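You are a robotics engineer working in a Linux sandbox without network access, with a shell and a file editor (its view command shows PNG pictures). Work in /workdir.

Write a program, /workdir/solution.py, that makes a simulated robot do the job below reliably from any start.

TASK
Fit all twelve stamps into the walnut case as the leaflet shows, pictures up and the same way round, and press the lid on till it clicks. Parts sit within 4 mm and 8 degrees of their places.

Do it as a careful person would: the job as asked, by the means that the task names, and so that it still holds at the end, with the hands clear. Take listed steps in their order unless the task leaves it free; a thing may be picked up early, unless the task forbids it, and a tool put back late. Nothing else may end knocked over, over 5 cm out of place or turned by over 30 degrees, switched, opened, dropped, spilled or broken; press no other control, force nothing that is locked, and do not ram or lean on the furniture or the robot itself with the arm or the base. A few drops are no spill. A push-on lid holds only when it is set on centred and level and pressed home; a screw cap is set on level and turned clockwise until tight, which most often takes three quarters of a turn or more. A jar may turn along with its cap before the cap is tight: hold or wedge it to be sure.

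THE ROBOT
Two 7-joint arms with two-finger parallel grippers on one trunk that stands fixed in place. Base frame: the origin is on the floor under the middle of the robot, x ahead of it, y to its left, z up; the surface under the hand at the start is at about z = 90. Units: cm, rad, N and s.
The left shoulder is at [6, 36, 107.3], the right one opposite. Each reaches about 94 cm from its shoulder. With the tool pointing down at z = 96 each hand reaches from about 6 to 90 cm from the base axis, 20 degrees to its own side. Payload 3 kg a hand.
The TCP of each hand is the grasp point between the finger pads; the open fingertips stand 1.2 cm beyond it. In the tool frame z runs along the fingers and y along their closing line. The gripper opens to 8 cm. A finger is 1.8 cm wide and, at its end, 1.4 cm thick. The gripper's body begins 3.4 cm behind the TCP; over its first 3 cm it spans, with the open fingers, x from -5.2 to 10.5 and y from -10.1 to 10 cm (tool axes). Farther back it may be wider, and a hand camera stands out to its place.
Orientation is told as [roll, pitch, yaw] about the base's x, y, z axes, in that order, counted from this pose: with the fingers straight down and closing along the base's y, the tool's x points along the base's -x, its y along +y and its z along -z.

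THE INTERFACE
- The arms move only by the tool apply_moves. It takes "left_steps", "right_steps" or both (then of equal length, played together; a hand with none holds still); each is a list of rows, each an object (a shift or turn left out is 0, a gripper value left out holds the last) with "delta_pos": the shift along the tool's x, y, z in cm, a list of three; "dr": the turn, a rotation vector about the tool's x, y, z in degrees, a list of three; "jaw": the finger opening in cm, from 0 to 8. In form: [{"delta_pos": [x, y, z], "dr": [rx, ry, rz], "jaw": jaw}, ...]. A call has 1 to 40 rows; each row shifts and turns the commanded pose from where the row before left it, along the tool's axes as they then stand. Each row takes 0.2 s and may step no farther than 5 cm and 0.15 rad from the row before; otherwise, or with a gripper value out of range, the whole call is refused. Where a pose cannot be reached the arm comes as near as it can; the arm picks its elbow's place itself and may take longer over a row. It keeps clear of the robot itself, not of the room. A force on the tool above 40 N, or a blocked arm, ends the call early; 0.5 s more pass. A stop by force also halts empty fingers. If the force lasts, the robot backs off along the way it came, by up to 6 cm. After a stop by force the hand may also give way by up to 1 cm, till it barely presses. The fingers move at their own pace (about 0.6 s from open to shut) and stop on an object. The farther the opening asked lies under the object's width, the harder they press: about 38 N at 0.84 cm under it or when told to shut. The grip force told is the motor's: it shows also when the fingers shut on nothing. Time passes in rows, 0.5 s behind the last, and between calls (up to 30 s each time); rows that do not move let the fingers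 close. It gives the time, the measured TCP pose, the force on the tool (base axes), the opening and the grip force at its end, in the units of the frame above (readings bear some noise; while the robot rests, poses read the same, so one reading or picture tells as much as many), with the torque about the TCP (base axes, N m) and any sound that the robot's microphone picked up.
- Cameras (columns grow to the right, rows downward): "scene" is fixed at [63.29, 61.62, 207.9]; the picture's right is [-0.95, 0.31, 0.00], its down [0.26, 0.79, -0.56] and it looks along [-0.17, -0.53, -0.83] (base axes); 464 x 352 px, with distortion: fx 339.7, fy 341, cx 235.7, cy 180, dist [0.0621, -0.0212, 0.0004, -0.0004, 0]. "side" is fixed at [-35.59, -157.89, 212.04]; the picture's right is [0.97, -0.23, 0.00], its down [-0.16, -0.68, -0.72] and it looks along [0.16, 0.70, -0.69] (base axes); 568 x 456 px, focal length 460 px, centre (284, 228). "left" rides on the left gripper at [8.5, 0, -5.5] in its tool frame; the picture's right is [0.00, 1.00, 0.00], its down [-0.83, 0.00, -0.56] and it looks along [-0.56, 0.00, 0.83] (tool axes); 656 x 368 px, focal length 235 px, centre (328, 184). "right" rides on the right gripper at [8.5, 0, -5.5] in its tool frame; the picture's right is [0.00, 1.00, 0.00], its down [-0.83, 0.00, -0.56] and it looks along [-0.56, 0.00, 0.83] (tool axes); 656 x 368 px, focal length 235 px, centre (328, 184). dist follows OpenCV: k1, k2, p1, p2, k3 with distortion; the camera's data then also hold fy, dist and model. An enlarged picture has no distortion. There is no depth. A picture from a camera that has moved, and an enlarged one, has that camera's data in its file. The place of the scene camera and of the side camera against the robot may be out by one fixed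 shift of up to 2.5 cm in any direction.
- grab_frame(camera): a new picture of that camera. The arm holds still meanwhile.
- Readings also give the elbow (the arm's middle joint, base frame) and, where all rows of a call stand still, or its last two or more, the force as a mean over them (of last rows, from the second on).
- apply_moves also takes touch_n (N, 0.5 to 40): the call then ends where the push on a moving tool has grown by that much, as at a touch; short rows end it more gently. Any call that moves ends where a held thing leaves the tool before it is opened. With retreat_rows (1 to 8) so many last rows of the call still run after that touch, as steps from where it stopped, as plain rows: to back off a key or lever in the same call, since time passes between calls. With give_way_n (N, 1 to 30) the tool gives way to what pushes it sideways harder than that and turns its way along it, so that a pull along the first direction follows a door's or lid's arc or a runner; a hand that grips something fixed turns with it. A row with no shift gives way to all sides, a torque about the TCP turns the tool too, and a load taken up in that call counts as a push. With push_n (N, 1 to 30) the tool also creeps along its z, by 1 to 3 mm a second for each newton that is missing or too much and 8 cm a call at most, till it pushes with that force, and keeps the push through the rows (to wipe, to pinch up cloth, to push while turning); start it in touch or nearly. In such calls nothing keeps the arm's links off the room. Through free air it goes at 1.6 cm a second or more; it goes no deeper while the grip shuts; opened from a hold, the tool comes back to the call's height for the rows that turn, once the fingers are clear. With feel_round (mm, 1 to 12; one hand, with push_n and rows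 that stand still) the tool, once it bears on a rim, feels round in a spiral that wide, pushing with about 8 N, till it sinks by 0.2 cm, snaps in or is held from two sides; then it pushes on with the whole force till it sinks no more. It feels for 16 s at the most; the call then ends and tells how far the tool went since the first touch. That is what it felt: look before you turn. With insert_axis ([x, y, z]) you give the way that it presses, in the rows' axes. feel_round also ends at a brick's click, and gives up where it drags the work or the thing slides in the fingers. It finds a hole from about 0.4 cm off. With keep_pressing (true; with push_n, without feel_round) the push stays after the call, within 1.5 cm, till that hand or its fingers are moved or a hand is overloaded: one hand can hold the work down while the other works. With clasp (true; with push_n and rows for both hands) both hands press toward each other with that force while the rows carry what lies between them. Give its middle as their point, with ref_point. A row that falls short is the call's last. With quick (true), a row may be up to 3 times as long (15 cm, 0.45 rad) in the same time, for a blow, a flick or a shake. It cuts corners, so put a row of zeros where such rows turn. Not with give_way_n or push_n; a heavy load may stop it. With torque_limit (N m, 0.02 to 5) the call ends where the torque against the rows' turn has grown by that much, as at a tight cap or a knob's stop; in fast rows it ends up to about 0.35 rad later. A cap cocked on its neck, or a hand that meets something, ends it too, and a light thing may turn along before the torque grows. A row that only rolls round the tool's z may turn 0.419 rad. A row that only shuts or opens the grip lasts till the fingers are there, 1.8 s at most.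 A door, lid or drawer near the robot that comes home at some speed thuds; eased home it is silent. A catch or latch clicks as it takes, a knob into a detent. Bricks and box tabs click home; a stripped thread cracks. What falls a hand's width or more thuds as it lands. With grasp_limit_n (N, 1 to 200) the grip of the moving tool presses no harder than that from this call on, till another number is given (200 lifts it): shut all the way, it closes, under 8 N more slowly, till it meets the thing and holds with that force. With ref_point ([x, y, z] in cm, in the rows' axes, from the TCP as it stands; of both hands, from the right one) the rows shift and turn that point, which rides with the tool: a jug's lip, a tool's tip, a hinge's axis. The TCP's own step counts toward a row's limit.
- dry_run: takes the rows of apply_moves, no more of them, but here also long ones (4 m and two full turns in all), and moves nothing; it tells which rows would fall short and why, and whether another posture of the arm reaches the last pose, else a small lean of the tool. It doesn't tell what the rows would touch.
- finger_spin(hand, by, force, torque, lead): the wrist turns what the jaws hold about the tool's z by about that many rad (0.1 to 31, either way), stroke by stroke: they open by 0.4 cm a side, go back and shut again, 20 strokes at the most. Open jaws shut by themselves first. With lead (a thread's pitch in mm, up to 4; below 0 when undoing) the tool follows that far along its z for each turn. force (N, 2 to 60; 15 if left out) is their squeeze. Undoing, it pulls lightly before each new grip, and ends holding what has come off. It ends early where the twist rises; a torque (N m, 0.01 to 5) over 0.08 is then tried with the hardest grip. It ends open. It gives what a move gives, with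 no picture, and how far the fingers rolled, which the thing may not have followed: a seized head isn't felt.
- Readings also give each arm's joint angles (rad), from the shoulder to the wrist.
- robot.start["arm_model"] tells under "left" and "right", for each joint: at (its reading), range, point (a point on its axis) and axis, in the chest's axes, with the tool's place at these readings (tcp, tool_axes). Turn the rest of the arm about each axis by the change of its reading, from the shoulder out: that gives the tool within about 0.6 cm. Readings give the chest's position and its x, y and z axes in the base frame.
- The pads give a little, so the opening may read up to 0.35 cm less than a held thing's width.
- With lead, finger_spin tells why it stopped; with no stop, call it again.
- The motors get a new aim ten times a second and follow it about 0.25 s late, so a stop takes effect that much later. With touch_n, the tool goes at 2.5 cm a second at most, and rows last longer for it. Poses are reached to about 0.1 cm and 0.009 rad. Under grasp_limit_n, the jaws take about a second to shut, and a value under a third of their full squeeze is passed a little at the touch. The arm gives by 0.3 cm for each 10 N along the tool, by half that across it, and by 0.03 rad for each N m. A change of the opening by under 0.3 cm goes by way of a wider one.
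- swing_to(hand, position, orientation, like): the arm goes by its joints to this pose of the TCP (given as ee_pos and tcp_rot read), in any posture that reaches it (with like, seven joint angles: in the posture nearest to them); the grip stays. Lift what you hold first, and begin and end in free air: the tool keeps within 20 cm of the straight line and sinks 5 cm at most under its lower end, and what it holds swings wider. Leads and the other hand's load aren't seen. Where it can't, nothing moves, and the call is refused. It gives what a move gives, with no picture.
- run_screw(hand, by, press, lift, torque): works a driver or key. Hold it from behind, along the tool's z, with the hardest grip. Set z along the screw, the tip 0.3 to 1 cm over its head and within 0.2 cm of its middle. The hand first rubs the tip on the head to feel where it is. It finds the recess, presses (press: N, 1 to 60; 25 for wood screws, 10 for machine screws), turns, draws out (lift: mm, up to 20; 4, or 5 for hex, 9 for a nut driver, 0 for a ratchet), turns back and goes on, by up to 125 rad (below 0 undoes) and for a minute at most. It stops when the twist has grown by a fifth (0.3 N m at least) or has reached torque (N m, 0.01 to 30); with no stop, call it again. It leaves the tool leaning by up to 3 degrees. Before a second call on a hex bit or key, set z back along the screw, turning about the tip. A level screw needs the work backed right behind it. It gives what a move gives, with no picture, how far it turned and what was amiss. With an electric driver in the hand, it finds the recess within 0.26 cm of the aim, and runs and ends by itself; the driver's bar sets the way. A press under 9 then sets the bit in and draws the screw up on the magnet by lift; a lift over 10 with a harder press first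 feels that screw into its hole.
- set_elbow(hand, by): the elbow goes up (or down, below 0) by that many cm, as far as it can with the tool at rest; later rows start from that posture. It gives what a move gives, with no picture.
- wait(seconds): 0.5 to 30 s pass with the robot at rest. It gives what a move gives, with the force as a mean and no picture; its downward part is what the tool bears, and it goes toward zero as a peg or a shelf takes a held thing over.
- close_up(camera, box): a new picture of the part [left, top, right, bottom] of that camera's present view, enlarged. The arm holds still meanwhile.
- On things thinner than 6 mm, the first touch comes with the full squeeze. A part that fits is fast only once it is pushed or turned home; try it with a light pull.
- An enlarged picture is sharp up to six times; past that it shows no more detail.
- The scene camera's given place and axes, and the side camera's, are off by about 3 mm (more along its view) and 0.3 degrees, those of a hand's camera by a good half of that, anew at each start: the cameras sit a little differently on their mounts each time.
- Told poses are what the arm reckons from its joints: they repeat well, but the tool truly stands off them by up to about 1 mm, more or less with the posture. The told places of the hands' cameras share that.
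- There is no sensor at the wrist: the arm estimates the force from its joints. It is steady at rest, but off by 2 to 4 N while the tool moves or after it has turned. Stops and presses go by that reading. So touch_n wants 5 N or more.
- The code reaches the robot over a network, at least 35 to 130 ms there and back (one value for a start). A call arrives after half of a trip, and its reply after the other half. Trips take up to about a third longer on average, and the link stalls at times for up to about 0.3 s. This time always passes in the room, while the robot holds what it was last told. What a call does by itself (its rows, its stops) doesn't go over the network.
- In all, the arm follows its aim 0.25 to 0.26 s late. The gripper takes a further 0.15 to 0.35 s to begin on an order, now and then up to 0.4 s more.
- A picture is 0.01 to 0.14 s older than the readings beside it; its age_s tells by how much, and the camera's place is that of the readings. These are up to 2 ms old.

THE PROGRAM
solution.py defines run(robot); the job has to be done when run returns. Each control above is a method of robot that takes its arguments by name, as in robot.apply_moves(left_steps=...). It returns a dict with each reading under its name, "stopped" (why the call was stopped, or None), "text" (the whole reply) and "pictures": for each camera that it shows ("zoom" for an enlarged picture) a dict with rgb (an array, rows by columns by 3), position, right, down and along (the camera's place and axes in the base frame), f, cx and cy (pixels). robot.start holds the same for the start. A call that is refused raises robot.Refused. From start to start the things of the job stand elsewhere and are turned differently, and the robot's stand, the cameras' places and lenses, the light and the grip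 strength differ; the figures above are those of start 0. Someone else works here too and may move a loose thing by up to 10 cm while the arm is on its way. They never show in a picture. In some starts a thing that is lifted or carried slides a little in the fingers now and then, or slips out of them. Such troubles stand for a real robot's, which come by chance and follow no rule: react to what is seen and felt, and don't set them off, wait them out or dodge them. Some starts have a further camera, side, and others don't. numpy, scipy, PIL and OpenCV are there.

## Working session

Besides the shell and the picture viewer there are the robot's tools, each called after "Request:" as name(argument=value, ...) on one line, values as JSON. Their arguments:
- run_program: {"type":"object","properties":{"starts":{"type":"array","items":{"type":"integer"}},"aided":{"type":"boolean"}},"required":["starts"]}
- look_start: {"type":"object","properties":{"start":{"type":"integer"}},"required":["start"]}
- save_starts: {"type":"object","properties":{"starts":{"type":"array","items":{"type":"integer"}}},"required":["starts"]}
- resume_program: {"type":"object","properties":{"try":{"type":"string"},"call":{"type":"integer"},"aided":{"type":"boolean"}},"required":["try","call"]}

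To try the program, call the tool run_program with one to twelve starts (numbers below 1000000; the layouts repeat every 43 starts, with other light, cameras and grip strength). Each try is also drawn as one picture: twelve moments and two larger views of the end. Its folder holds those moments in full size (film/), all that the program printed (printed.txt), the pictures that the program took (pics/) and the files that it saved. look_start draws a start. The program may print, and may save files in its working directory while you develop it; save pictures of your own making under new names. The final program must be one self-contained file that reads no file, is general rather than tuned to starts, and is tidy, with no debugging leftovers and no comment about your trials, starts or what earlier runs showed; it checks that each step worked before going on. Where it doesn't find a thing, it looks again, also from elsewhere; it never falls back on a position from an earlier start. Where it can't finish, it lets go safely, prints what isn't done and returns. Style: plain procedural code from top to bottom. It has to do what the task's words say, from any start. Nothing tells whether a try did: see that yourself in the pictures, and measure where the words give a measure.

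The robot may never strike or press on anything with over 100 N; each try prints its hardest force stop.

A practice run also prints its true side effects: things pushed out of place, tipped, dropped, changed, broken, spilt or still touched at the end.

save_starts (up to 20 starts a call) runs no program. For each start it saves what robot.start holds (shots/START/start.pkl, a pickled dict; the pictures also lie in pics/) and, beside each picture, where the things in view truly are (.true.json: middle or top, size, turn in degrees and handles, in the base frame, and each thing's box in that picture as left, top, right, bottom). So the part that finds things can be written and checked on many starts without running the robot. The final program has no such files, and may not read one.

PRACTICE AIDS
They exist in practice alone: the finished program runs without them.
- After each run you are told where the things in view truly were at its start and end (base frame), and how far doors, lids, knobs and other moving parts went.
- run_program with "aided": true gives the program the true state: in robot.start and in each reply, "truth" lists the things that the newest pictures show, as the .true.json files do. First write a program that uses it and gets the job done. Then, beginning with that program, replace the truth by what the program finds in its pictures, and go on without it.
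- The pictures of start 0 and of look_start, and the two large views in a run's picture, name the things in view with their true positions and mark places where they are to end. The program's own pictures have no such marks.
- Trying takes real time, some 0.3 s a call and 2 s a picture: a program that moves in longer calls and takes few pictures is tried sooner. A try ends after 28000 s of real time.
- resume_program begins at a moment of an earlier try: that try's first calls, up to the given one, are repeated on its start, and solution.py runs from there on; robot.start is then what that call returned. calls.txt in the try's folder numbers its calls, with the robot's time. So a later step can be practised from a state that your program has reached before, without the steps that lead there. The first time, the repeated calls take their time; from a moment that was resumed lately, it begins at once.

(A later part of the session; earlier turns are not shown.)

```bash
cd /workdir/dev && cat src/60_carry.py src/70_pack.py src/80_lid.py src/90_run.py
```

```text
# ---------------------------------------------------------------- taking things up and setting them down

def tip_drop(lean):
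    """How far the fingertips' lowest point is under the TCP."""
    return 1.25 * np.cos(lean) + 0.92 * abs(np.sin(lean))


def knob_grips():
    """The ways to hold the lid: a cost, the hand's pose in the lid's frame, and the width between the pads."""
    return [(3 * lean + abs(np.cos(yaw)), hand_pose((0, 0, tip_drop(lean) + 0.3), yaw, lean), 2 * KNOB_RADIUS)
            for lean, yaw in np.radians(grid([0, 10, 20, 30, 40, 48], np.arange(0, 360, 15)))]


def stamp_grips(name, pose, rough):
    """The same for a stamp that lies so. Rough grips, by any face and also askew, only serve to move it aside."""
    grips, (middle, half) = [], shape_of(name)[0]
    leans = np.radians([20, 10, 30, 0, 40] + rough * [45, 50, -20])
    skews = np.radians([0] + rough * [15, -15, 30, -30])
    for axes in Rotation.create_group("O").as_matrix():
        if pose[2, :3] @ axes[:, 2] < 0.4 or axes[2, 2] < 0.5 and not rough:
            continue
        length, width, height = 2 * half @ abs(axes)
        alongs = [0] + int(length > 3) * [length / 4, -length / 4] + rough * [length / 2 - 0.45, 0.45 - length / 2]
        for lean, skew, along, depth in grid(leans, skews, alongs, [0.8, 0.5]):
            span = (width + 1.84 * abs(np.sin(skew))) / np.cos(skew)
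            grip = middle @ make_pose(0, axes) @ hand_pose((along, 0, height / 2 + tip_drop(lean) - depth), skew, lean)
            cost = 4 * abs(lean - 0.35) + 14 * abs(skew) + abs(along) + 20 * (0.8 - depth)
            if span < 7:
                grips.append((cost + 8 * abs((pose @ grip)[2, 1]) + 4 * (abs(along) > length / 4), grip, span))
    return grips


def release_height(job, name, grip, width, target):
    """How far over its place a thing has to be let go for the fingers to stay clear of the rest."""
    others = [COUNTER, *obstacles(job, [name])]
    for height in (0.05, 0.15, 0.3, 0.45, 0.6, 0.75, 0.9, 1.0, 1.1):
        hand = raised(target, height) @ grip
        if clearance(hand_boxes(hand, width) + finger_boxes(hand, width + 0.7), others) > 0.08:
            return height
    return None


def resting_pose(job, name):
    pose = job.poses[name]
    return pose if tilt_of(pose) > 0.08 else levelled(pose)


def plan_grip(job, name, targets, rough=False):
    """The best hand and grip that take a thing from where it lies to one of some places, or None."""
    source, others, best = resting_pose(job, name), [COUNTER, *obstacles(job, [name])], None
    grips = knob_grips() if name == "lid" else stamp_grips(name, source, rough)
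    for number, (own_cost, grip, width) in sorted(enumerate(grips), key=lambda entry: entry[1][0]):
        if best and own_cost > best.cost:
            break
        hands = [hand for hand in SIDE if spare_reach(hand, source @ grip) > 0.3]
        if not hands or clearance(hand_boxes(source @ grip, width + 0.6), others) < 0.08:
            continue
        gap = next((gap for gap in (1.6, 1.0) if clearance(finger_boxes(source @ grip, width + gap), others) > 0.3), 0.6)
        for hand in hands:
            for rank, target in enumerate(targets):
                spare = min(spare_reach(hand, raised(pose @ grip, z)) for pose in (source, target) for z in (0, 5))
                yaws = [hand_angles(hand, pose)[0] for pose in (job.aim[hand], source @ grip, target @ grip)]
                cost = (own_cost + 0.3 * rank + 0.6 * max(4 - spare, 0) + 2 * (1.6 - gap)
                        + 0.4 * abs(np.diff(yaws)).sum() + 0.5 * (hand != job.at_work)
                        + 1.5 * job.tried_grips.count((name, hand, number)))
                if spare < 0.3 or best and cost > best.cost:
                    continue
                height = release_height(job, name, grip, width, target)
                if height is not None and not (best and cost + height > best.cost):
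                    best = SimpleNamespace(cost=cost + height, hand=hand, number=number, grip=grip, width=width,
                                           opening=min(width + gap, 8), source=source, target=target)
    return best


def measure_held(job, view):
    """Measure how the held thing sits in the fingers. Tells whether it is still there."""
    closing = abs(job.in_hand[1, :3])
    guess, model = view["hand"] @ job.in_hand, job.models[job.held]
    loose = best_fit(view, model, guess, np.r_[0.4, 0.4, 0.4, 0.01 + 0.1 * closing], 0.4)
    firm = fit([view], model, guess, np.r_[0.3, 0.3, 0.08, 0.004, 0.004, 0.02])
    slid = turn_of(inverse(guess) @ loose["pose"]) > 0.05 or loose["match"] > firm["match"] + 0.08
    found = loose if slid else firm
    print("  held", round(firm["match"], 2), round(firm["seen"], 2), six(inverse(guess) @ firm["pose"]), "loose", round(loose["match"], 2), six(inverse(guess) @ loose["pose"]))  # DEV
    if is_sure(found):
        job.in_hand = inverse(view["hand"]) @ found["pose"]
    return is_sure(found) and job.reading[job.at_work + "_grip_width"] > 1


def let_go(job, hand, opening):
    job.poses[job.held] = told_pose(job, hand) @ job.in_hand
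    job.held = None
    set_jaw(job, hand, min(opening, 8))
    move(job, hand, [raised(job.aim[hand], 2.5)], step=1.3)


def pick_up(job, name, plan):
    """Grip a thing as planned. Tells whether the hand holds it."""
    hand = plan.hand
    print(name, show(plan))  # DEV
    job.tried_grips.append((name, hand, plan.number))
    if not travel(job, hand, raised(plan.source @ plan.grip, 3.2), jaw=plan.opening):
        return False
    view = take_view(job, hand)
    shows_its_top = unit((view["camera"] - plan.source)[:3, 3]) @ plan.source[:3, 2] > 0.45
    if shows_its_top and not track(job, view, name):
        job.tried_grips.pop()
        return False
    grasp = resting_pose(job, name) @ plan.grip
    if move(job, hand, [raised(grasp, 2.2), grasp], step=1, touch_n=10):
        width = set_jaw(job, hand, 0)
        print("  grip", width, plan.width)  # DEV
        if 1.5 < width < plan.width + 0.25:
            job.held, job.in_hand = name, inverse(told_pose(job, hand)) @ job.poses[name]
            job.in_hand[1, 3] = inverse(plan.grip)[1, 3]
            return True
        set_jaw(job, hand, min(max(width + 1, plan.opening), 8))
    move(job, hand, [raised(job.aim[hand], 3)])
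    return False


def free_places(job, name, attitude):
    """Poses on the bare counter, among the other things and in easy reach: one place, at several turns."""
    others, radius = obstacles(job, [name]), np.linalg.norm(job.models[name]["template"]["half"])
    (near, right), (far, left) = job.area
    places, ample = grid(np.arange(near, far, 1.5), np.arange(right, left, 1.5), [COUNTER_Z]), 2.5
    if tilt_of(attitude) > 0.2:
        ample = 9
    rooms = [clearance([make_box(make_pose(place), (-radius, -radius, 0), (radius, radius, 3))], others)
             for place in places]
    merits = (10 * np.minimum(rooms, ample) - np.linalg.norm(places[:, :2] - (62, 0), axis=1)
              + 10 * np.minimum(places[:, 0] - near - radius + 3, 0))
    attitude = make_pose(0, attitude[:3, :3])
    attitude = raised(attitude, -lowest(carry_boxes(attitude, shape_of(name))))
    return [level_pose(places[merits.argmax()], turn * np.pi / 3) @ attitude for turn in (0, 1, -1, 2, -2, 3)]


def set_down(job, plan, targets):
    """Free the hand: put what it still holds at the first of some poses that it gets to, or else back."""
    hand, others = plan.hand, [COUNTER, *obstacles(job, [job.held])]
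    for target in [*targets, plan.source]:
        goal = target @ inverse(job.in_hand)
        if job.reading[hand + "_grip_width"] < 1:
            break
        if spare_reach(hand, goal) > 0 and clearance(hand_boxes(goal, plan.width + 1), others) > 0:
            if travel(job, hand, raised(goal, 4)):
                break
    if job.reading[hand + "_grip_width"] > 1:
        measure_held(job, take_view(job, hand))
        height = lowest(carry_boxes(job.aim[hand] @ job.in_hand, shape_of(job.held))) - COUNTER_Z
        move(job, hand, [raised(job.aim[hand], -height)], step=0.5, touch_n=8)
    let_go(job, hand, plan.width + 1)


def ways_to_lie(job, name):
    """How to set a thing down: upright; if it lies on its side, rolled so far that it tips back, or else as it is."""
    pose = job.poses[name]
    if tilt_of(pose) < 0.8:
        return [levelled(job.poses["case"])]
    roll = unit(np.cross(pose[:3, 2], UP)) * (tilt_of(pose) - 0.4)
    return [nudge([0, 0, 0, *roll]) @ pose, pose]


def shift_aside(job, name):
    """Move a thing to where it can be gripped from all sides; if it is hemmed in, move a neighbour."""
    for mover in loose_things(job, job.poses[name][:3, 3], 8):
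        for attitude in ways_to_lie(job, mover):
            plan = plan_grip(job, mover, free_places(job, mover, attitude), rough=True)
            if not plan:
                continue
            print("ASIDE", round(np.degrees(tilt_of(attitude))))  # DEV
            if not pick_up(job, mover, plan):
                return find_again(job, mover)
            set_down(job, plan, [plan.target])
            stands = tilt_of(job.poses[mover]) < 0.08 and abs(job.poses[mover] - plan.target).max() < 0.6
            return stands or find_again(job, mover)
    return False


def fetch(job, name, targets):
    """Take up a thing in a grip that suits one of its targets. Gives the plan of that grip, or None."""
    for _ in range(8):
        plan = plan_grip(job, name, targets)
        if plan and pick_up(job, name, plan):
            return plan
        if not (find_again(job, name) if plan else shift_aside(job, name)):
            break
    return None


# ---------------------------------------------------------------- packing the stamps

def seat_of(name, offset=(0, 0)):
    return make_pose((*np.add(LEAFLET[name][0], offset), FLOOR_HEIGHT + STAMP_HEIGHT))


def way_in(job, name):
    """The offsets from its seat at which a stamp best passes its neighbours' tops, and then the case's rim."""
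    middle, half, snug = np.array(LEAFLET[name][0]), stamp_half(name), np.array(SNUG[name])
    low, high = np.full(2, -9.0), np.full(2, 9.0)
    for other, pose in job.packed.items():
        apart = np.array(LEAFLET[other][0]) - middle
        gaps = abs(apart) - half - stamp_half(other)
        axis = gaps.argmax()
        if gaps.max() < 1 and gaps.min() < -1:
            outline = carry(pose, walk(rectangle(stamp_half(other)), 0, 0.1)[0])[:, :2] - middle
            beside = outline[abs(outline[:, 1 - axis]) < half[1 - axis], axis]
            if apart[axis] > 0:
                high[axis] = min(high[axis], beside.min() - half[axis])
            else:
                low[axis] = max(low[axis], beside.max() + half[axis])
    margin = np.minimum(0.3, (high - low) / 2)
    past_rim = np.clip(snug, -INSIDE_HALF + half - middle + 0.2, INSIDE_HALF - half - middle - 0.2)
    past_tops = np.clip(past_rim, low + margin, high - margin)
    print("  way", low, high, past_tops, past_rim)  # DEV
    return past_tops, np.where(past_rim == snug, past_tops, past_rim)


def measure_case(job, view, blinds):
    """Measure the case with what is in it. Tells whether it is still where it was."""
    blinds = swollen(blinds + obstacles(job, ["case", job.held, *job.packed]), 0.12)
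    found = best_fit(view, filled_case_model(job), job.poses["case"], LYING * (0.3, 0.3, 1, 1, 1, 0.1), 0.8, blinds)
    print("  case", round(found["match"], 2), round(found["seen"], 2), six(inverse(job.poses["case"]) @ found["pose"]), found["doubt"][:2])  # DEV
    if found["match"] > 0.5:
        job.poses["case"] = levelled(found["pose"])
    return found["match"] > 0.5


def line_up(job, hand, wanted, case_in_view):
    """Bring the held thing to a pose in the case's frame, by pictures.

    Gives the case's pose as the hand's aims have to take it, or None if something isn't where it should be.
    """
    for tolerance in (0, 0.06, 0.08, 0.1, 0.12, 0.16):
        view = take_view(job, hand)
        if not measure_held(job, view):
            return None
        held = view["hand"] @ job.in_hand
        if case_in_view and not measure_case(job, view, carry_boxes(held, shape_of(job.held))):
            return None
        miss = inverse(job.poses["case"] @ wanted) @ held
        print("  miss", six(miss))  # DEV
        case = levelled(job.aim[hand] @ job.in_hand) @ inverse(levelled(held)) @ job.poses["case"]
        if abs(corners_of(job.held, miss, 0) - corners_of(job.held, np.eye(4), 0))[:, :2].max() < tolerance:
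            return case
        if not move(job, hand, [case @ wanted @ inverse(job.in_hand)], step=0.6):
            return None
    return None


def insert(job, plan):
    """Lower the held stamp into its place and let go. Tells whether it went in."""
    hand, name = plan.hand, job.held
    past_tops, past_rim = way_in(job, name)
    entry, over_rim = raised(seat_of(name, past_tops), STAMP_HEIGHT + 0.3), RIM_HEIGHT - FLOOR_HEIGHT + 0.25
    for _ in range(3):
        if not travel(job, hand, job.poses["case"] @ raised(entry, 1.2) @ inverse(job.in_hand)):
            return False
        case = line_up(job, hand, entry, case_in_view=True)
        grip, seat = inverse(job.in_hand), job.poses["case"] @ seat_of(name, SNUG[name])
        height = release_height(job, name, grip, plan.width, seat)
        if case is None or height is None:
            return False
        stations = [(past_tops, over_rim + 0.2), (past_rim, over_rim), (past_rim, height), (SNUG[name], height)]
        move(job, hand, [case @ raised(seat_of(name, offset), z) @ grip for offset, z in stations], step=0.35, touch_n=8)
        print("  in", height, job.reading[hand + "_contact_force"], job.reading["t"])  # DEV
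        view = take_view(job, hand)
        if not measure_held(job, view):
            return False
        off = inverse(seat) @ view["hand"] @ job.in_hand
        print("  off", six(off), corners_of(name, off, 0)[:, 2].max())  # DEV
        if corners_of(name, off, 0)[:, 2].max() < RIM_HEIGHT - FLOOR_HEIGHT - 0.1:
            let_go(job, hand, plan.width + 0.6)
            job.poses[name] = seat
            return True
    return False


def is_seated(job, view, name):
    """Measure a stamp in the case. Tells whether it stands on the floor, in its place."""
    case, model = job.poses["case"], job.models[name]
    free = best_fit(view, model, case @ job.packed[name], ASKEW, 0.5)
    flat = best_fit(view, model, case @ job.packed[name], LYING * (1, 1, 0.01, 0.01, 0.01, 1), 0.5)
    off = inverse(case @ seat_of(name)) @ flat["pose"]
    if name == list(job.packed)[-1] or flat["match"] < 0.8 or abs(six(inverse(case @ job.packed[name]) @ flat["pose"])[:2]).max() > 0.04: print("   ", name, round(flat["match"], 2), six(off)[[0, 1, 5]], SNUG[name], "free", round(free["match"], 2), six(inverse(case @ seat_of(name)) @ free["pose"])[2:5])  # DEV
    seated = (is_sure(flat, max(0.6, free["match"] - 0.15)) and abs(off[:2, 3]).max() < 0.42
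              and abs(yaw_of(off)) < np.radians(7) and abs(free["pose"][2, 3] - flat["pose"][2, 3]) < 0.55)
    if seated:
        job.packed[name] = inverse(case) @ flat["pose"]
    return seated


def settle_case(job):
    """No stamp can stand in a wall: that tells where the case is, even when the stamps hide its rim."""
    lows, highs = zip(*[(pose[:2, 3] - stamp_half(name), pose[:2, 3] + stamp_half(name))
                        for name, pose in job.packed.items()], (-INSIDE_HALF, INSIDE_HALF))
    shift = np.max(highs, 0) + np.min(lows, 0)
    if shift.any(): print("  walls", shift)  # DEV
    job.poses["case"] = job.poses["case"] @ make_pose((*shift, 0))
    job.packed = {name: shifted(pose, (*-shift, 0)) for name, pose in job.packed.items()}


def check_case(job):
    """Measure the case and the stamps in it; those not in their places count as loose again.

    Tells whether everything was found.
    """
    doubtful = list(job.packed)
    for offset in ((4, -2.5, 0), (-4, 2.5, 0), (-2, -4, 0)):
        hand = look_at(job, carry(job.poses["case"], offset), 22)
        if not hand:
            return False
        view = take_view(job, hand, corners_of("case", raised(job.poses["case"], 3), 1))
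        if measure_case(job, view, []):
            job.poses["case"] = fit([view], job.models["case"], job.poses["case"], LYING * (0.04, 0.04, 0.2, 0.1, 0.1, 0.02),
                                    0.1, swollen(obstacles(job, ["case"]), 0.12))["pose"]
            doubtful = [name for name in doubtful if not is_seated(job, view, name)]
            if not doubtful:
                break
        elif not find_case(job):
            return False
    for name in doubtful:
        print("  NOT SEATED", name)  # DEV
        job.poses[name] = job.poses["case"] @ job.packed.pop(name)
    settle_case(job)
    return all(find_again(job, name) for name in doubtful)


def fill_case(job):
    """Pack the stamps in the leaflet's order. Tells whether all of them sit in their places."""
    attempts = dict.fromkeys(LEAFLET, 0)
    while len(job.packed) < len(LEAFLET):
        name = next(name for name in LEAFLET if name not in job.packed)
        seat = seat_of(name, SNUG[name])
        attempts[name] += 1
        plan = attempts[name] <= 6 and fetch(job, name, [job.poses["case"] @ seat])
        if not plan:
            return False
        if not insert(job, plan):
            set_down(job, plan, free_places(job, name, levelled(plan.target)))
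            if not find_again(job, name):
                return False
        if abs(job.poses[name] - job.poses["case"] @ seat).max() < 0.7:
            job.packed[name] = seat
            del job.poses[name]
        if not check_case(job):
            return False
    return True


# ---------------------------------------------------------------- the lid

def peeping_pose(job, hand, over_case):
    """Where to hold the lid, in the case's frame, so that the hand's camera sees the case beside it."""
    grip, options = inverse(job.in_hand), []
    camera_side = carry(over_case @ grip, CAMERA_MOUNT[:3, 3]) - over_case[:3, 3]
    for angle in np.arange(12) * np.pi / 6:
        by = 7 * np.array([np.cos(angle), np.sin(angle), 0])
        pose = job.poses["case"] @ shifted(over_case, by)
        room = clearance(carry_boxes(pose, shape_of("lid")) + hand_boxes(pose @ grip, 3), obstacles(job, ["lid"]))
        options.append((room > 0.4 and spare_reach(hand, pose @ grip) > 1, -by @ camera_side, by))
    return shifted(over_case, max(options, key=lambda option: option[:2])[2])


def press_on(job, plan):
    """Set the held lid on the case, press it and let go. Tells whether it clicked."""
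    hand, seat = plan.hand, inverse(job.poses["case"]) @ plan.target
    over_case = raised(seat, FLOOR_HEIGHT + STAMP_HEIGHT - SHOULDER_HEIGHT + 0.8)
    for _ in range(3):
        beside = peeping_pose(job, hand, over_case)
        if not travel(job, hand, job.poses["case"] @ raised(beside, 1) @ inverse(job.in_hand)):
            return False
        case = line_up(job, hand, beside, case_in_view=True)
        if case is None or not move(job, hand, [case @ over_case @ inverse(job.in_hand)], step=1.5):
            return False
        case = line_up(job, hand, over_case, case_in_view=False)
        if case is None:
            return False
        move(job, hand, [case @ raised(seat, -0.5) @ inverse(job.in_hand)], step=0.25, touch_n=7)
        clicked, view = "snap" in job.reading["text"], take_view(job, hand)
        if not measure_held(job, view):
            return False
        off = inverse(job.poses["case"] @ seat) @ view["hand"] @ job.in_hand
        print("  lid on", six(off), clicked)  # DEV
        if corners_of("lid", off, 0)[:, 2].max() > 0.65:
            continue
        for depth in (1.5, 2.2):
            if not clicked:
                move(job, hand, [raised(job.aim[hand], -depth), job.aim[hand]], step=0.15, touch_n=33)
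                clicked = "snap" in job.reading["text"]
        if clicked:
            let_go(job, hand, plan.width + 2)
            return True
    return False


def close_lid(job):
    for _ in range(4):
        seats = [level_pose((0, 0, SHOULDER_HEIGHT + LID_HEIGHT), turn) for turn in (0, np.pi)]
        plan = fetch(job, "lid", [job.poses["case"] @ seat for seat in seats])
        if not plan:
            return False
        if press_on(job, plan):
            return True
        set_down(job, plan, free_places(job, "lid", levelled(plan.target)))
        if not find_again(job, "lid"):
            return False
        uncovered = job.poses["lid"][2, 3] < COUNTER_Z + LID_HEIGHT + 0.3
        if uncovered and not (check_case(job) and fill_case(job)):
            return False
    return False


# ---------------------------------------------------------------- the job

def do_job(job):
    """Gives what is not done, or None."""
    things = [*LEAFLET, "case", "lid"]
    if not survey(job, things):
        return "nothing packed; not found: " + ", ".join(name for name in [*things, "leaflet"] if name not in job.poses)
    places = [job.poses[name][:2, 3] for name in things]
    job.area = np.min(places, 0), np.max(places, 0)
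    if not (check_case(job) and fill_case(job)):
        return "the lid is off; not packed: " + ", ".join(name for name in LEAFLET if name not in job.packed)
    if not close_lid(job):
        return "the lid has not clicked"
    return None


def run(robot):
    job = SimpleNamespace(robot=robot, reading=robot.start, at_work="right", held=None, in_hand=None,
                          poses={}, packed={}, tried_grips=[], leaflet_score=0.6)
    job.aim = {hand: told_pose(job, hand) for hand in SIDE}
    job.mount = {hand: measure_mount(robot.start["pictures"][hand]) for hand in SIDE}
    job.models = {name: stamp_model(name) for name in LEAFLET}
    job.models |= {"case": case_model(), "lid": lid_model(), "leaflet": leaflet_model()}
    robot.job = job  # DEV
    undone = do_job(job)
    park(job)
    print("Not done: " + undone if undone else "All twelve stamps are in their places and the lid has clicked.")
```

```bash
cd /workdir/dev && cat build.sh rec.py sab.py ds.py data.py d p v.py ed.py; ls /workdir; ls /workdir/runs 2>/dev/null | tail -30
```

```text
#!/bin/bash
# sol.py: all sources with DEV lines; dev build (with recorder) goes to solution.py with "dev", the clean one with "final"
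cd /workdir/dev; cat src/*.py > sol.py
grep -v '# DEV$' sol.py > final.py
cat sol.py rec.py > soldev.py
[ "$1" = dev ] && cp soldev.py ../solution.py
[ "$1" = final ] && cp final.py ../solution.py
python3 -m pyflakes final.py 2>/dev/null; python3 -c "import final"
[ "$1" = sab ] && cat soldev.py sab.py > ../solution.py; true


# ---- development only
import pickle as _pickle, builtins as _b, time as _time, copy as _copy
np.set_printoptions(precision=2,suppress=True,linewidth=200)
def six(p): return np.r_[p[:3,3],Rotation.from_matrix(p[:3,:3]).as_rotvec(degrees=True).round(1)]
def show(p): return '%s cost %.1f w %.1f open %.1f yaw/lean %s at %s'%(p.hand,p.cost,p.width,p.opening,np.degrees(hand_angles(p.hand,p.target@p.grip)[:2]).round(),p.target[:2,3])
class _Rec:
    def __init__(s,r): s._r=r; s.start=r.start; s.Refused=r.Refused; s.log=[('start',{},r.start)]; s.job=None; s.states={}; s.truth={t['name']:t for t in r.start.get('truth',[])}
    def __getattr__(s,n):
        f=getattr(s._r,n)
        def g(**k):
            if s.job: s.states[len(s.log)-1]=_copy.deepcopy({a:b for a,b in vars(s.job).items() if a not in('robot','models','reading')})
            r=f(**k); s.log.append((n,k,r))
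            for t in r.get('truth',[]): s.truth[t['name']]=t
            if r.get('stopped'): print('  STOP',r['stopped'])
            snd=[l for l in r.get('text','').split('\n') if 'sound' in l.lower() or 'heard' in l.lower()]
            if snd: print('  SOUND',snd)
            return r
        return g
_out=[]; _R=[None]
def print(*a):
    line=' '.join(str(x) for x in a); _out.append('%3d '%(len(_R[0].log)-1 if _R[0] else 0)+line)
    if not _R[0]: _b.print(line)
_run=run
def run(robot):
    r=_R[0]=_Rec(robot); t0=_time.time()
    try: _run(r)
    finally:
        _pickle.dump(r.log,open('log.pkl','wb')); _pickle.dump(r.states,open('states.pkl','wb')); open('dev.txt','w').write('\n'.join(_out)+'\n')
        _b.print('real %.0f cpu %.0f packed %d'%(_time.time()-t0,_time.process_time(),len(r.job.packed) if r.job else -1),_out[-1][:150] if _out else '')
def resume(robot,run_name,call):
    job=SimpleNamespace(**_pickle.load(open('/workdir/runs/%s/states.pkl'%run_name,'rb'))[call]); job.robot=robot; job.reading=robot.start; robot.job=job
    robot.start=dict(robot.start,pictures=_pickle.load(open('/workdir/runs/%s/log.pkl'%run_name,'rb'))[0][2]['pictures'])
    job.models={name: stamp_model(name) for name in LEAFLET}|{"case": case_model(), "lid": lid_model(), "leaflet": leaflet_model()}
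    return job
def truth(name,pose):
    T=_R[0].truth if _R[0] else {}
    t=T.get({'lid':'stamp case lid','case':'walnut stamp case'}.get(name,name+' stamp'))
    if not t: return ''
    mid=carry(pose,(0,0,{'lid':-.15,'case':1}.get(name,-1.3)))
    return 'err %s true tilt %s'%(mid-t['centre'],t['tilt'])

_rng=np.random.default_rng(int(_time.time()*1000)%100000); _done=set()
def _drop(job,plan):
    name,hand=job.held,plan.hand; _done.add(name); case=job.poses['case']
    mode=_rng.choice(MODES) if name!='lid' else 'case'
    for _ in range(400):
        yaw,lean,_r=hand_angles(hand,plan.target@plan.grip); yaw+=_rng.uniform(-1,1)
        xy=carry(case,(_rng.uniform(-10,10),_rng.uniform(-7,7),0))
        if mode=='slot': xy=plan.target[:3,3]+_rng.uniform(-1.2,1.2,3); yaw=hand_angles(hand,plan.target@plan.grip)[0]+_rng.uniform(-.2,.2)
        if mode=='stamp':
            c=[n for n in LEAFLET if n in job.poses and n!=name]
            if c: xy=job.poses[_rng.choice(c)][:3,3]+_rng.uniform(-2.5,2.5,3)
        if mode=='side': xy=np.array([_rng.uniform(64,84),_rng.uniform(-25,25),0]); lean+=_rng.choice([.9,-.9]); yaw+=_rng.uniform(-2,2)
        p=hand_pose(0,yaw,lean); p=shifted(p,xy-(p@job.in_hand)[:3,3])
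        body=carry_boxes(p@job.in_hand,shape_of(name))+hand_boxes(p,8)
        p=raised(p,95-lowest(body))
        if spare_reach(hand,p)>2 and clearance(hand_boxes(p,8),obstacles(job,[name]))>1 and lean>-.65 and xy[0]>60: break
    print('DROP',name,mode,xy[:2])
    if travel(job,hand,p):
        set_jaw(job,hand,8); set_jaw(job,hand,0)
    return False
_insert,_press=insert,press_on
def insert(job,plan): return _insert(job,plan) if job.held in _done else _drop(job,plan)
def press_on(job,plan): return _press(job,plan) if job.held in _done else _drop(job,plan)
MODES=['case','case','slot','stamp','side']
MODES=['case','case','slot','stamp','side','side']
def fill_case(job):
    names=list(LEAFLET); k=_rng.choice([0,0,4,6]); _done.update(names[:k]); hard=['toadstool','apple','cup','cloud']
    rest=sorted(names[k:],key=lambda n:_rng.random()-.5*(n in hard))[:8]
    for name in names[:k]+rest:
        if name not in job.poses: continue
        if name in _done: plan=fetch(job,name,[job.poses["case"]@seat_of(name,SNUG[name])])
        else:
            plan=plan_grip(job,name,[raised(job.poses["case"]@seat_of(name)@level_pose(0,a),4) for a in (0,1.5,3,4.5)])
            if plan and not pick_up(job,name,plan): plan=None
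        if not plan: continue
        if insert(job,plan):
            job.packed[name]=seat_of(name,SNUG[name]); del job.poses[name]; check_case(job); continue
        set_down(job,plan,[])
        place=np.r_[job.poses.pop(name)[:2,3]+_rng.uniform(-4,4,2),92]
        for side in (None,0,2.1,-2.1,1.05,-1.05):
            hand=look_at(job,place,26 if side is None else 23,side)
            if not hand: continue
            take_view(job,hand); t=job.robot.truth[name+' stamp']
            print('DATA',name,side,place[0],place[1],t['tilt'])
            take_view(job,hand,t['centre']+grid([-4.5,4.5],[-4.5,4.5],[-2,2]))
        job.poses[name]=level_pose(np.add(t['centre'],(0,0,1.3)),np.radians(t['yaw']))
    return False
import pickle,glob,numpy as np,cv2
from scipy.spatial.transform import Rotation as Rot
np.set_printoptions(precision=3,suppress=True,linewidth=200)
def logs(): return {f.split('/')[-2]:pickle.load(open(f,'rb')) for f in sorted(glob.glob('/workdir/runs/007_*/log.pkl'))}
def proj(pic,P):
    d=np.asarray(P,float)-pic['position']; z=d@pic['along']
    return np.stack([pic['cx']+pic['f']*(d@pic['right'])/z,pic['cy']+pic['f']*(d@pic['down'])/z],-1)-0.5
def rect(pic,c,yaw,hw,hh,s):
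    X,Y=np.meshgrid(np.arange(-round(hw*s),round(hw*s)+1)/s,-np.arange(-round(hh*s),round(hh*s)+1)/s)
    P=np.stack([X,Y,0*X],-1)@Rot.from_euler('z',yaw).as_matrix().T+c
    u=proj(pic,P).astype('f')
    return cv2.remap(pic['rgb'],u[...,0],u[...,1],cv2.INTER_CUBIC)
def tile(ims,cols,out='/tmp/m.png'):
    h=max(i.shape[0] for i in ims); w=max(i.shape[1] for i in ims)
    W=np.zeros((h*((len(ims)+cols-1)//cols),w*cols,3),np.uint8)
    for k,i in enumerate(ims): W[k//cols*h:k//cols*h+i.shape[0],k%cols*w:k%cols*w+i.shape[1]]=i
    cv2.imwrite(out,W[...,::-1])
def mounts(s):
    import sol
    st=pickle.load(open(f'/workdir/shots/{s}/start.pkl','rb')); out={}
    for h in ('left','right'):
        v=sol.make_view(st['pictures'][h],sol.CAMERA_MOUNT,8); v['camera']=np.eye(4); v['blinds']=[]
        out[h]=sol.CAMERA_MOUNT@sol.inverse(sol.fit([v],sol.fingertip_model(),np.eye(4),[1,1,1,1e-4,1e-4,1e-4],.6)['pose'])
    return out
def truth0(s):
    import json
    T={}
    for f in glob.glob(f'/workdir/shots/{s%43}/pics/*.true.json'):
        for t in json.load(open(f))['things']: T[t['name']]=t
    return T
def short(n): return 'lid' if 'lid' in n else 'case' if 'case' in n else n.split()[0] if n.endswith('stamp') else n
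def tpose(t):
    import sol
    n=short(t['name']); z={'lid':t['foot_top_z'][0]+2.3,'case':t['foot_top_z'][0]}.get(n,t['foot_top_z'][1])
    return sol.level_pose([*t['centre'][:2],z],np.radians(t['yaw']))
def load(run):
    return pickle.load(open(glob.glob(f'/workdir/runs/{run}/log.pkl')[0],'rb'))
def views(run):
    import sol
    log=load(run); mt={h:sol.measure_mount(log[0][2]['pictures'][h]) for h in sol.SIDE}; out=[]; rd=log[0][2]; T={}
    for i,(n,k,r) in enumerate(log):
        if 't' in r: rd=r
        for t in r.get('truth',[]): T[short(t['name'])]=t
        if n in('grab_frame','close_up') and k['camera'] in mt:
            h=k['camera']; v=sol.make_view(list(r['pictures'].values())[0],mt[h],rd[h+'_grip_width']); v.update(call=i,truth=dict(T),side=h); out.append(v)
    return out
def state(run,call):
    import soldev as S
    st=pickle.load(open(f'/workdir/runs/{run}/states.pkl','rb')); job=S.SimpleNamespace(**st[call])
    job.models=S.make_models() if hasattr(S,'make_models') else {n:S.stamp_model(n) for n in S.LEAFLET}|{"case":S.case_model(),"lid":S.lid_model(),"leaflet":S.leaflet_model()}
    return job
#!/bin/bash
sed -E 's/([0-9]\.[0-9]{2})[0-9]+/\1/g; s/  +/ /g; s/-?0\. /0 /g; s/([ [(-])0\./\1./g; s/ \]/]/g; s/\[ /[/g' /workdir/runs/$1/dev.txt
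#!/bin/bash
cd /workdir/dev; PYTHONPATH=$PYTHONPATH:/workdir/dev python3 "$@"
import sys
from data import *
log=load(sys.argv[1]); ims=[]; sc=float(sys.argv[2])
for a in sys.argv[3:]:
    lo,hi=(a.split('-')*2)[:2]
    for i in range(int(lo),min(int(hi)+1,len(log))):
        for p in log[i][2]['pictures'].values():
            im=cv2.resize(p['rgb'],None,fx=sc,fy=sc,interpolation=cv2.INTER_AREA); cv2.putText(im,str(i),(3,18),0,.6,(255,255,0),2); ims.append(im)
tile(ims,min(len(ims),max(1,int(1800/ims[0].shape[1]))))
import glob
def rep(a,b,n=1):
    hits=[f for f in sorted(glob.glob('/workdir/dev/src/*.py')) if a in open(f).read()]
    c=sum(open(f).read().count(a) for f in hits)
    assert c==n or (n==0 and c),(c,a)
    for f in hits:
        s=open(f).read(); open(f,'w').write(s.replace(a,b))
def fun(name,text):
    """replace a top-level function"""
    import re
    for f in sorted(glob.glob('/workdir/dev/src/*.py')):
        s=open(f).read(); m=re.search(r'^def %s\(.*?(?=\n\n\n|\n*\Z)'%name,s,re.S|re.M)
        if m:
            new=s[:m.start()]+text.strip('\n')+s[m.end():]
            if not text.strip(): new=new.replace('\n\n\n\n\n\n','\n\n\n').rstrip('\n')+'\n'
            open(f,'w').write(new); return
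    raise KeyError(name)
dev
pics
runs
shots
solution.py
start0
summ.py
009_start0
009_start2
010_start0
010_start2
011_start0
011_start11
011_start2
012_start0
012_start11
012_start2
013_start0
013_start1
013_start11
013_start2
013_start29
013_start7
014_start22
015_start22
016_start13
016_start3
016_start6
016_start9
017_start10
017_start12
017_start14
017_start15
017_start16
017_start4
017_start5
017_start8
```

```bash
cd /workdir/dev && ./build.sh dev && nproc && free -g | head -2 && df -h /workdir | tail -1 && du -sh /workdir/runs
```

```text
2
               total        used        free      shared  buff/cache   available
Mem:               3           0           2           0           0           3
/dev/vda        252G  4.6G   77G   6% /
2.8G	/workdir/runs
```

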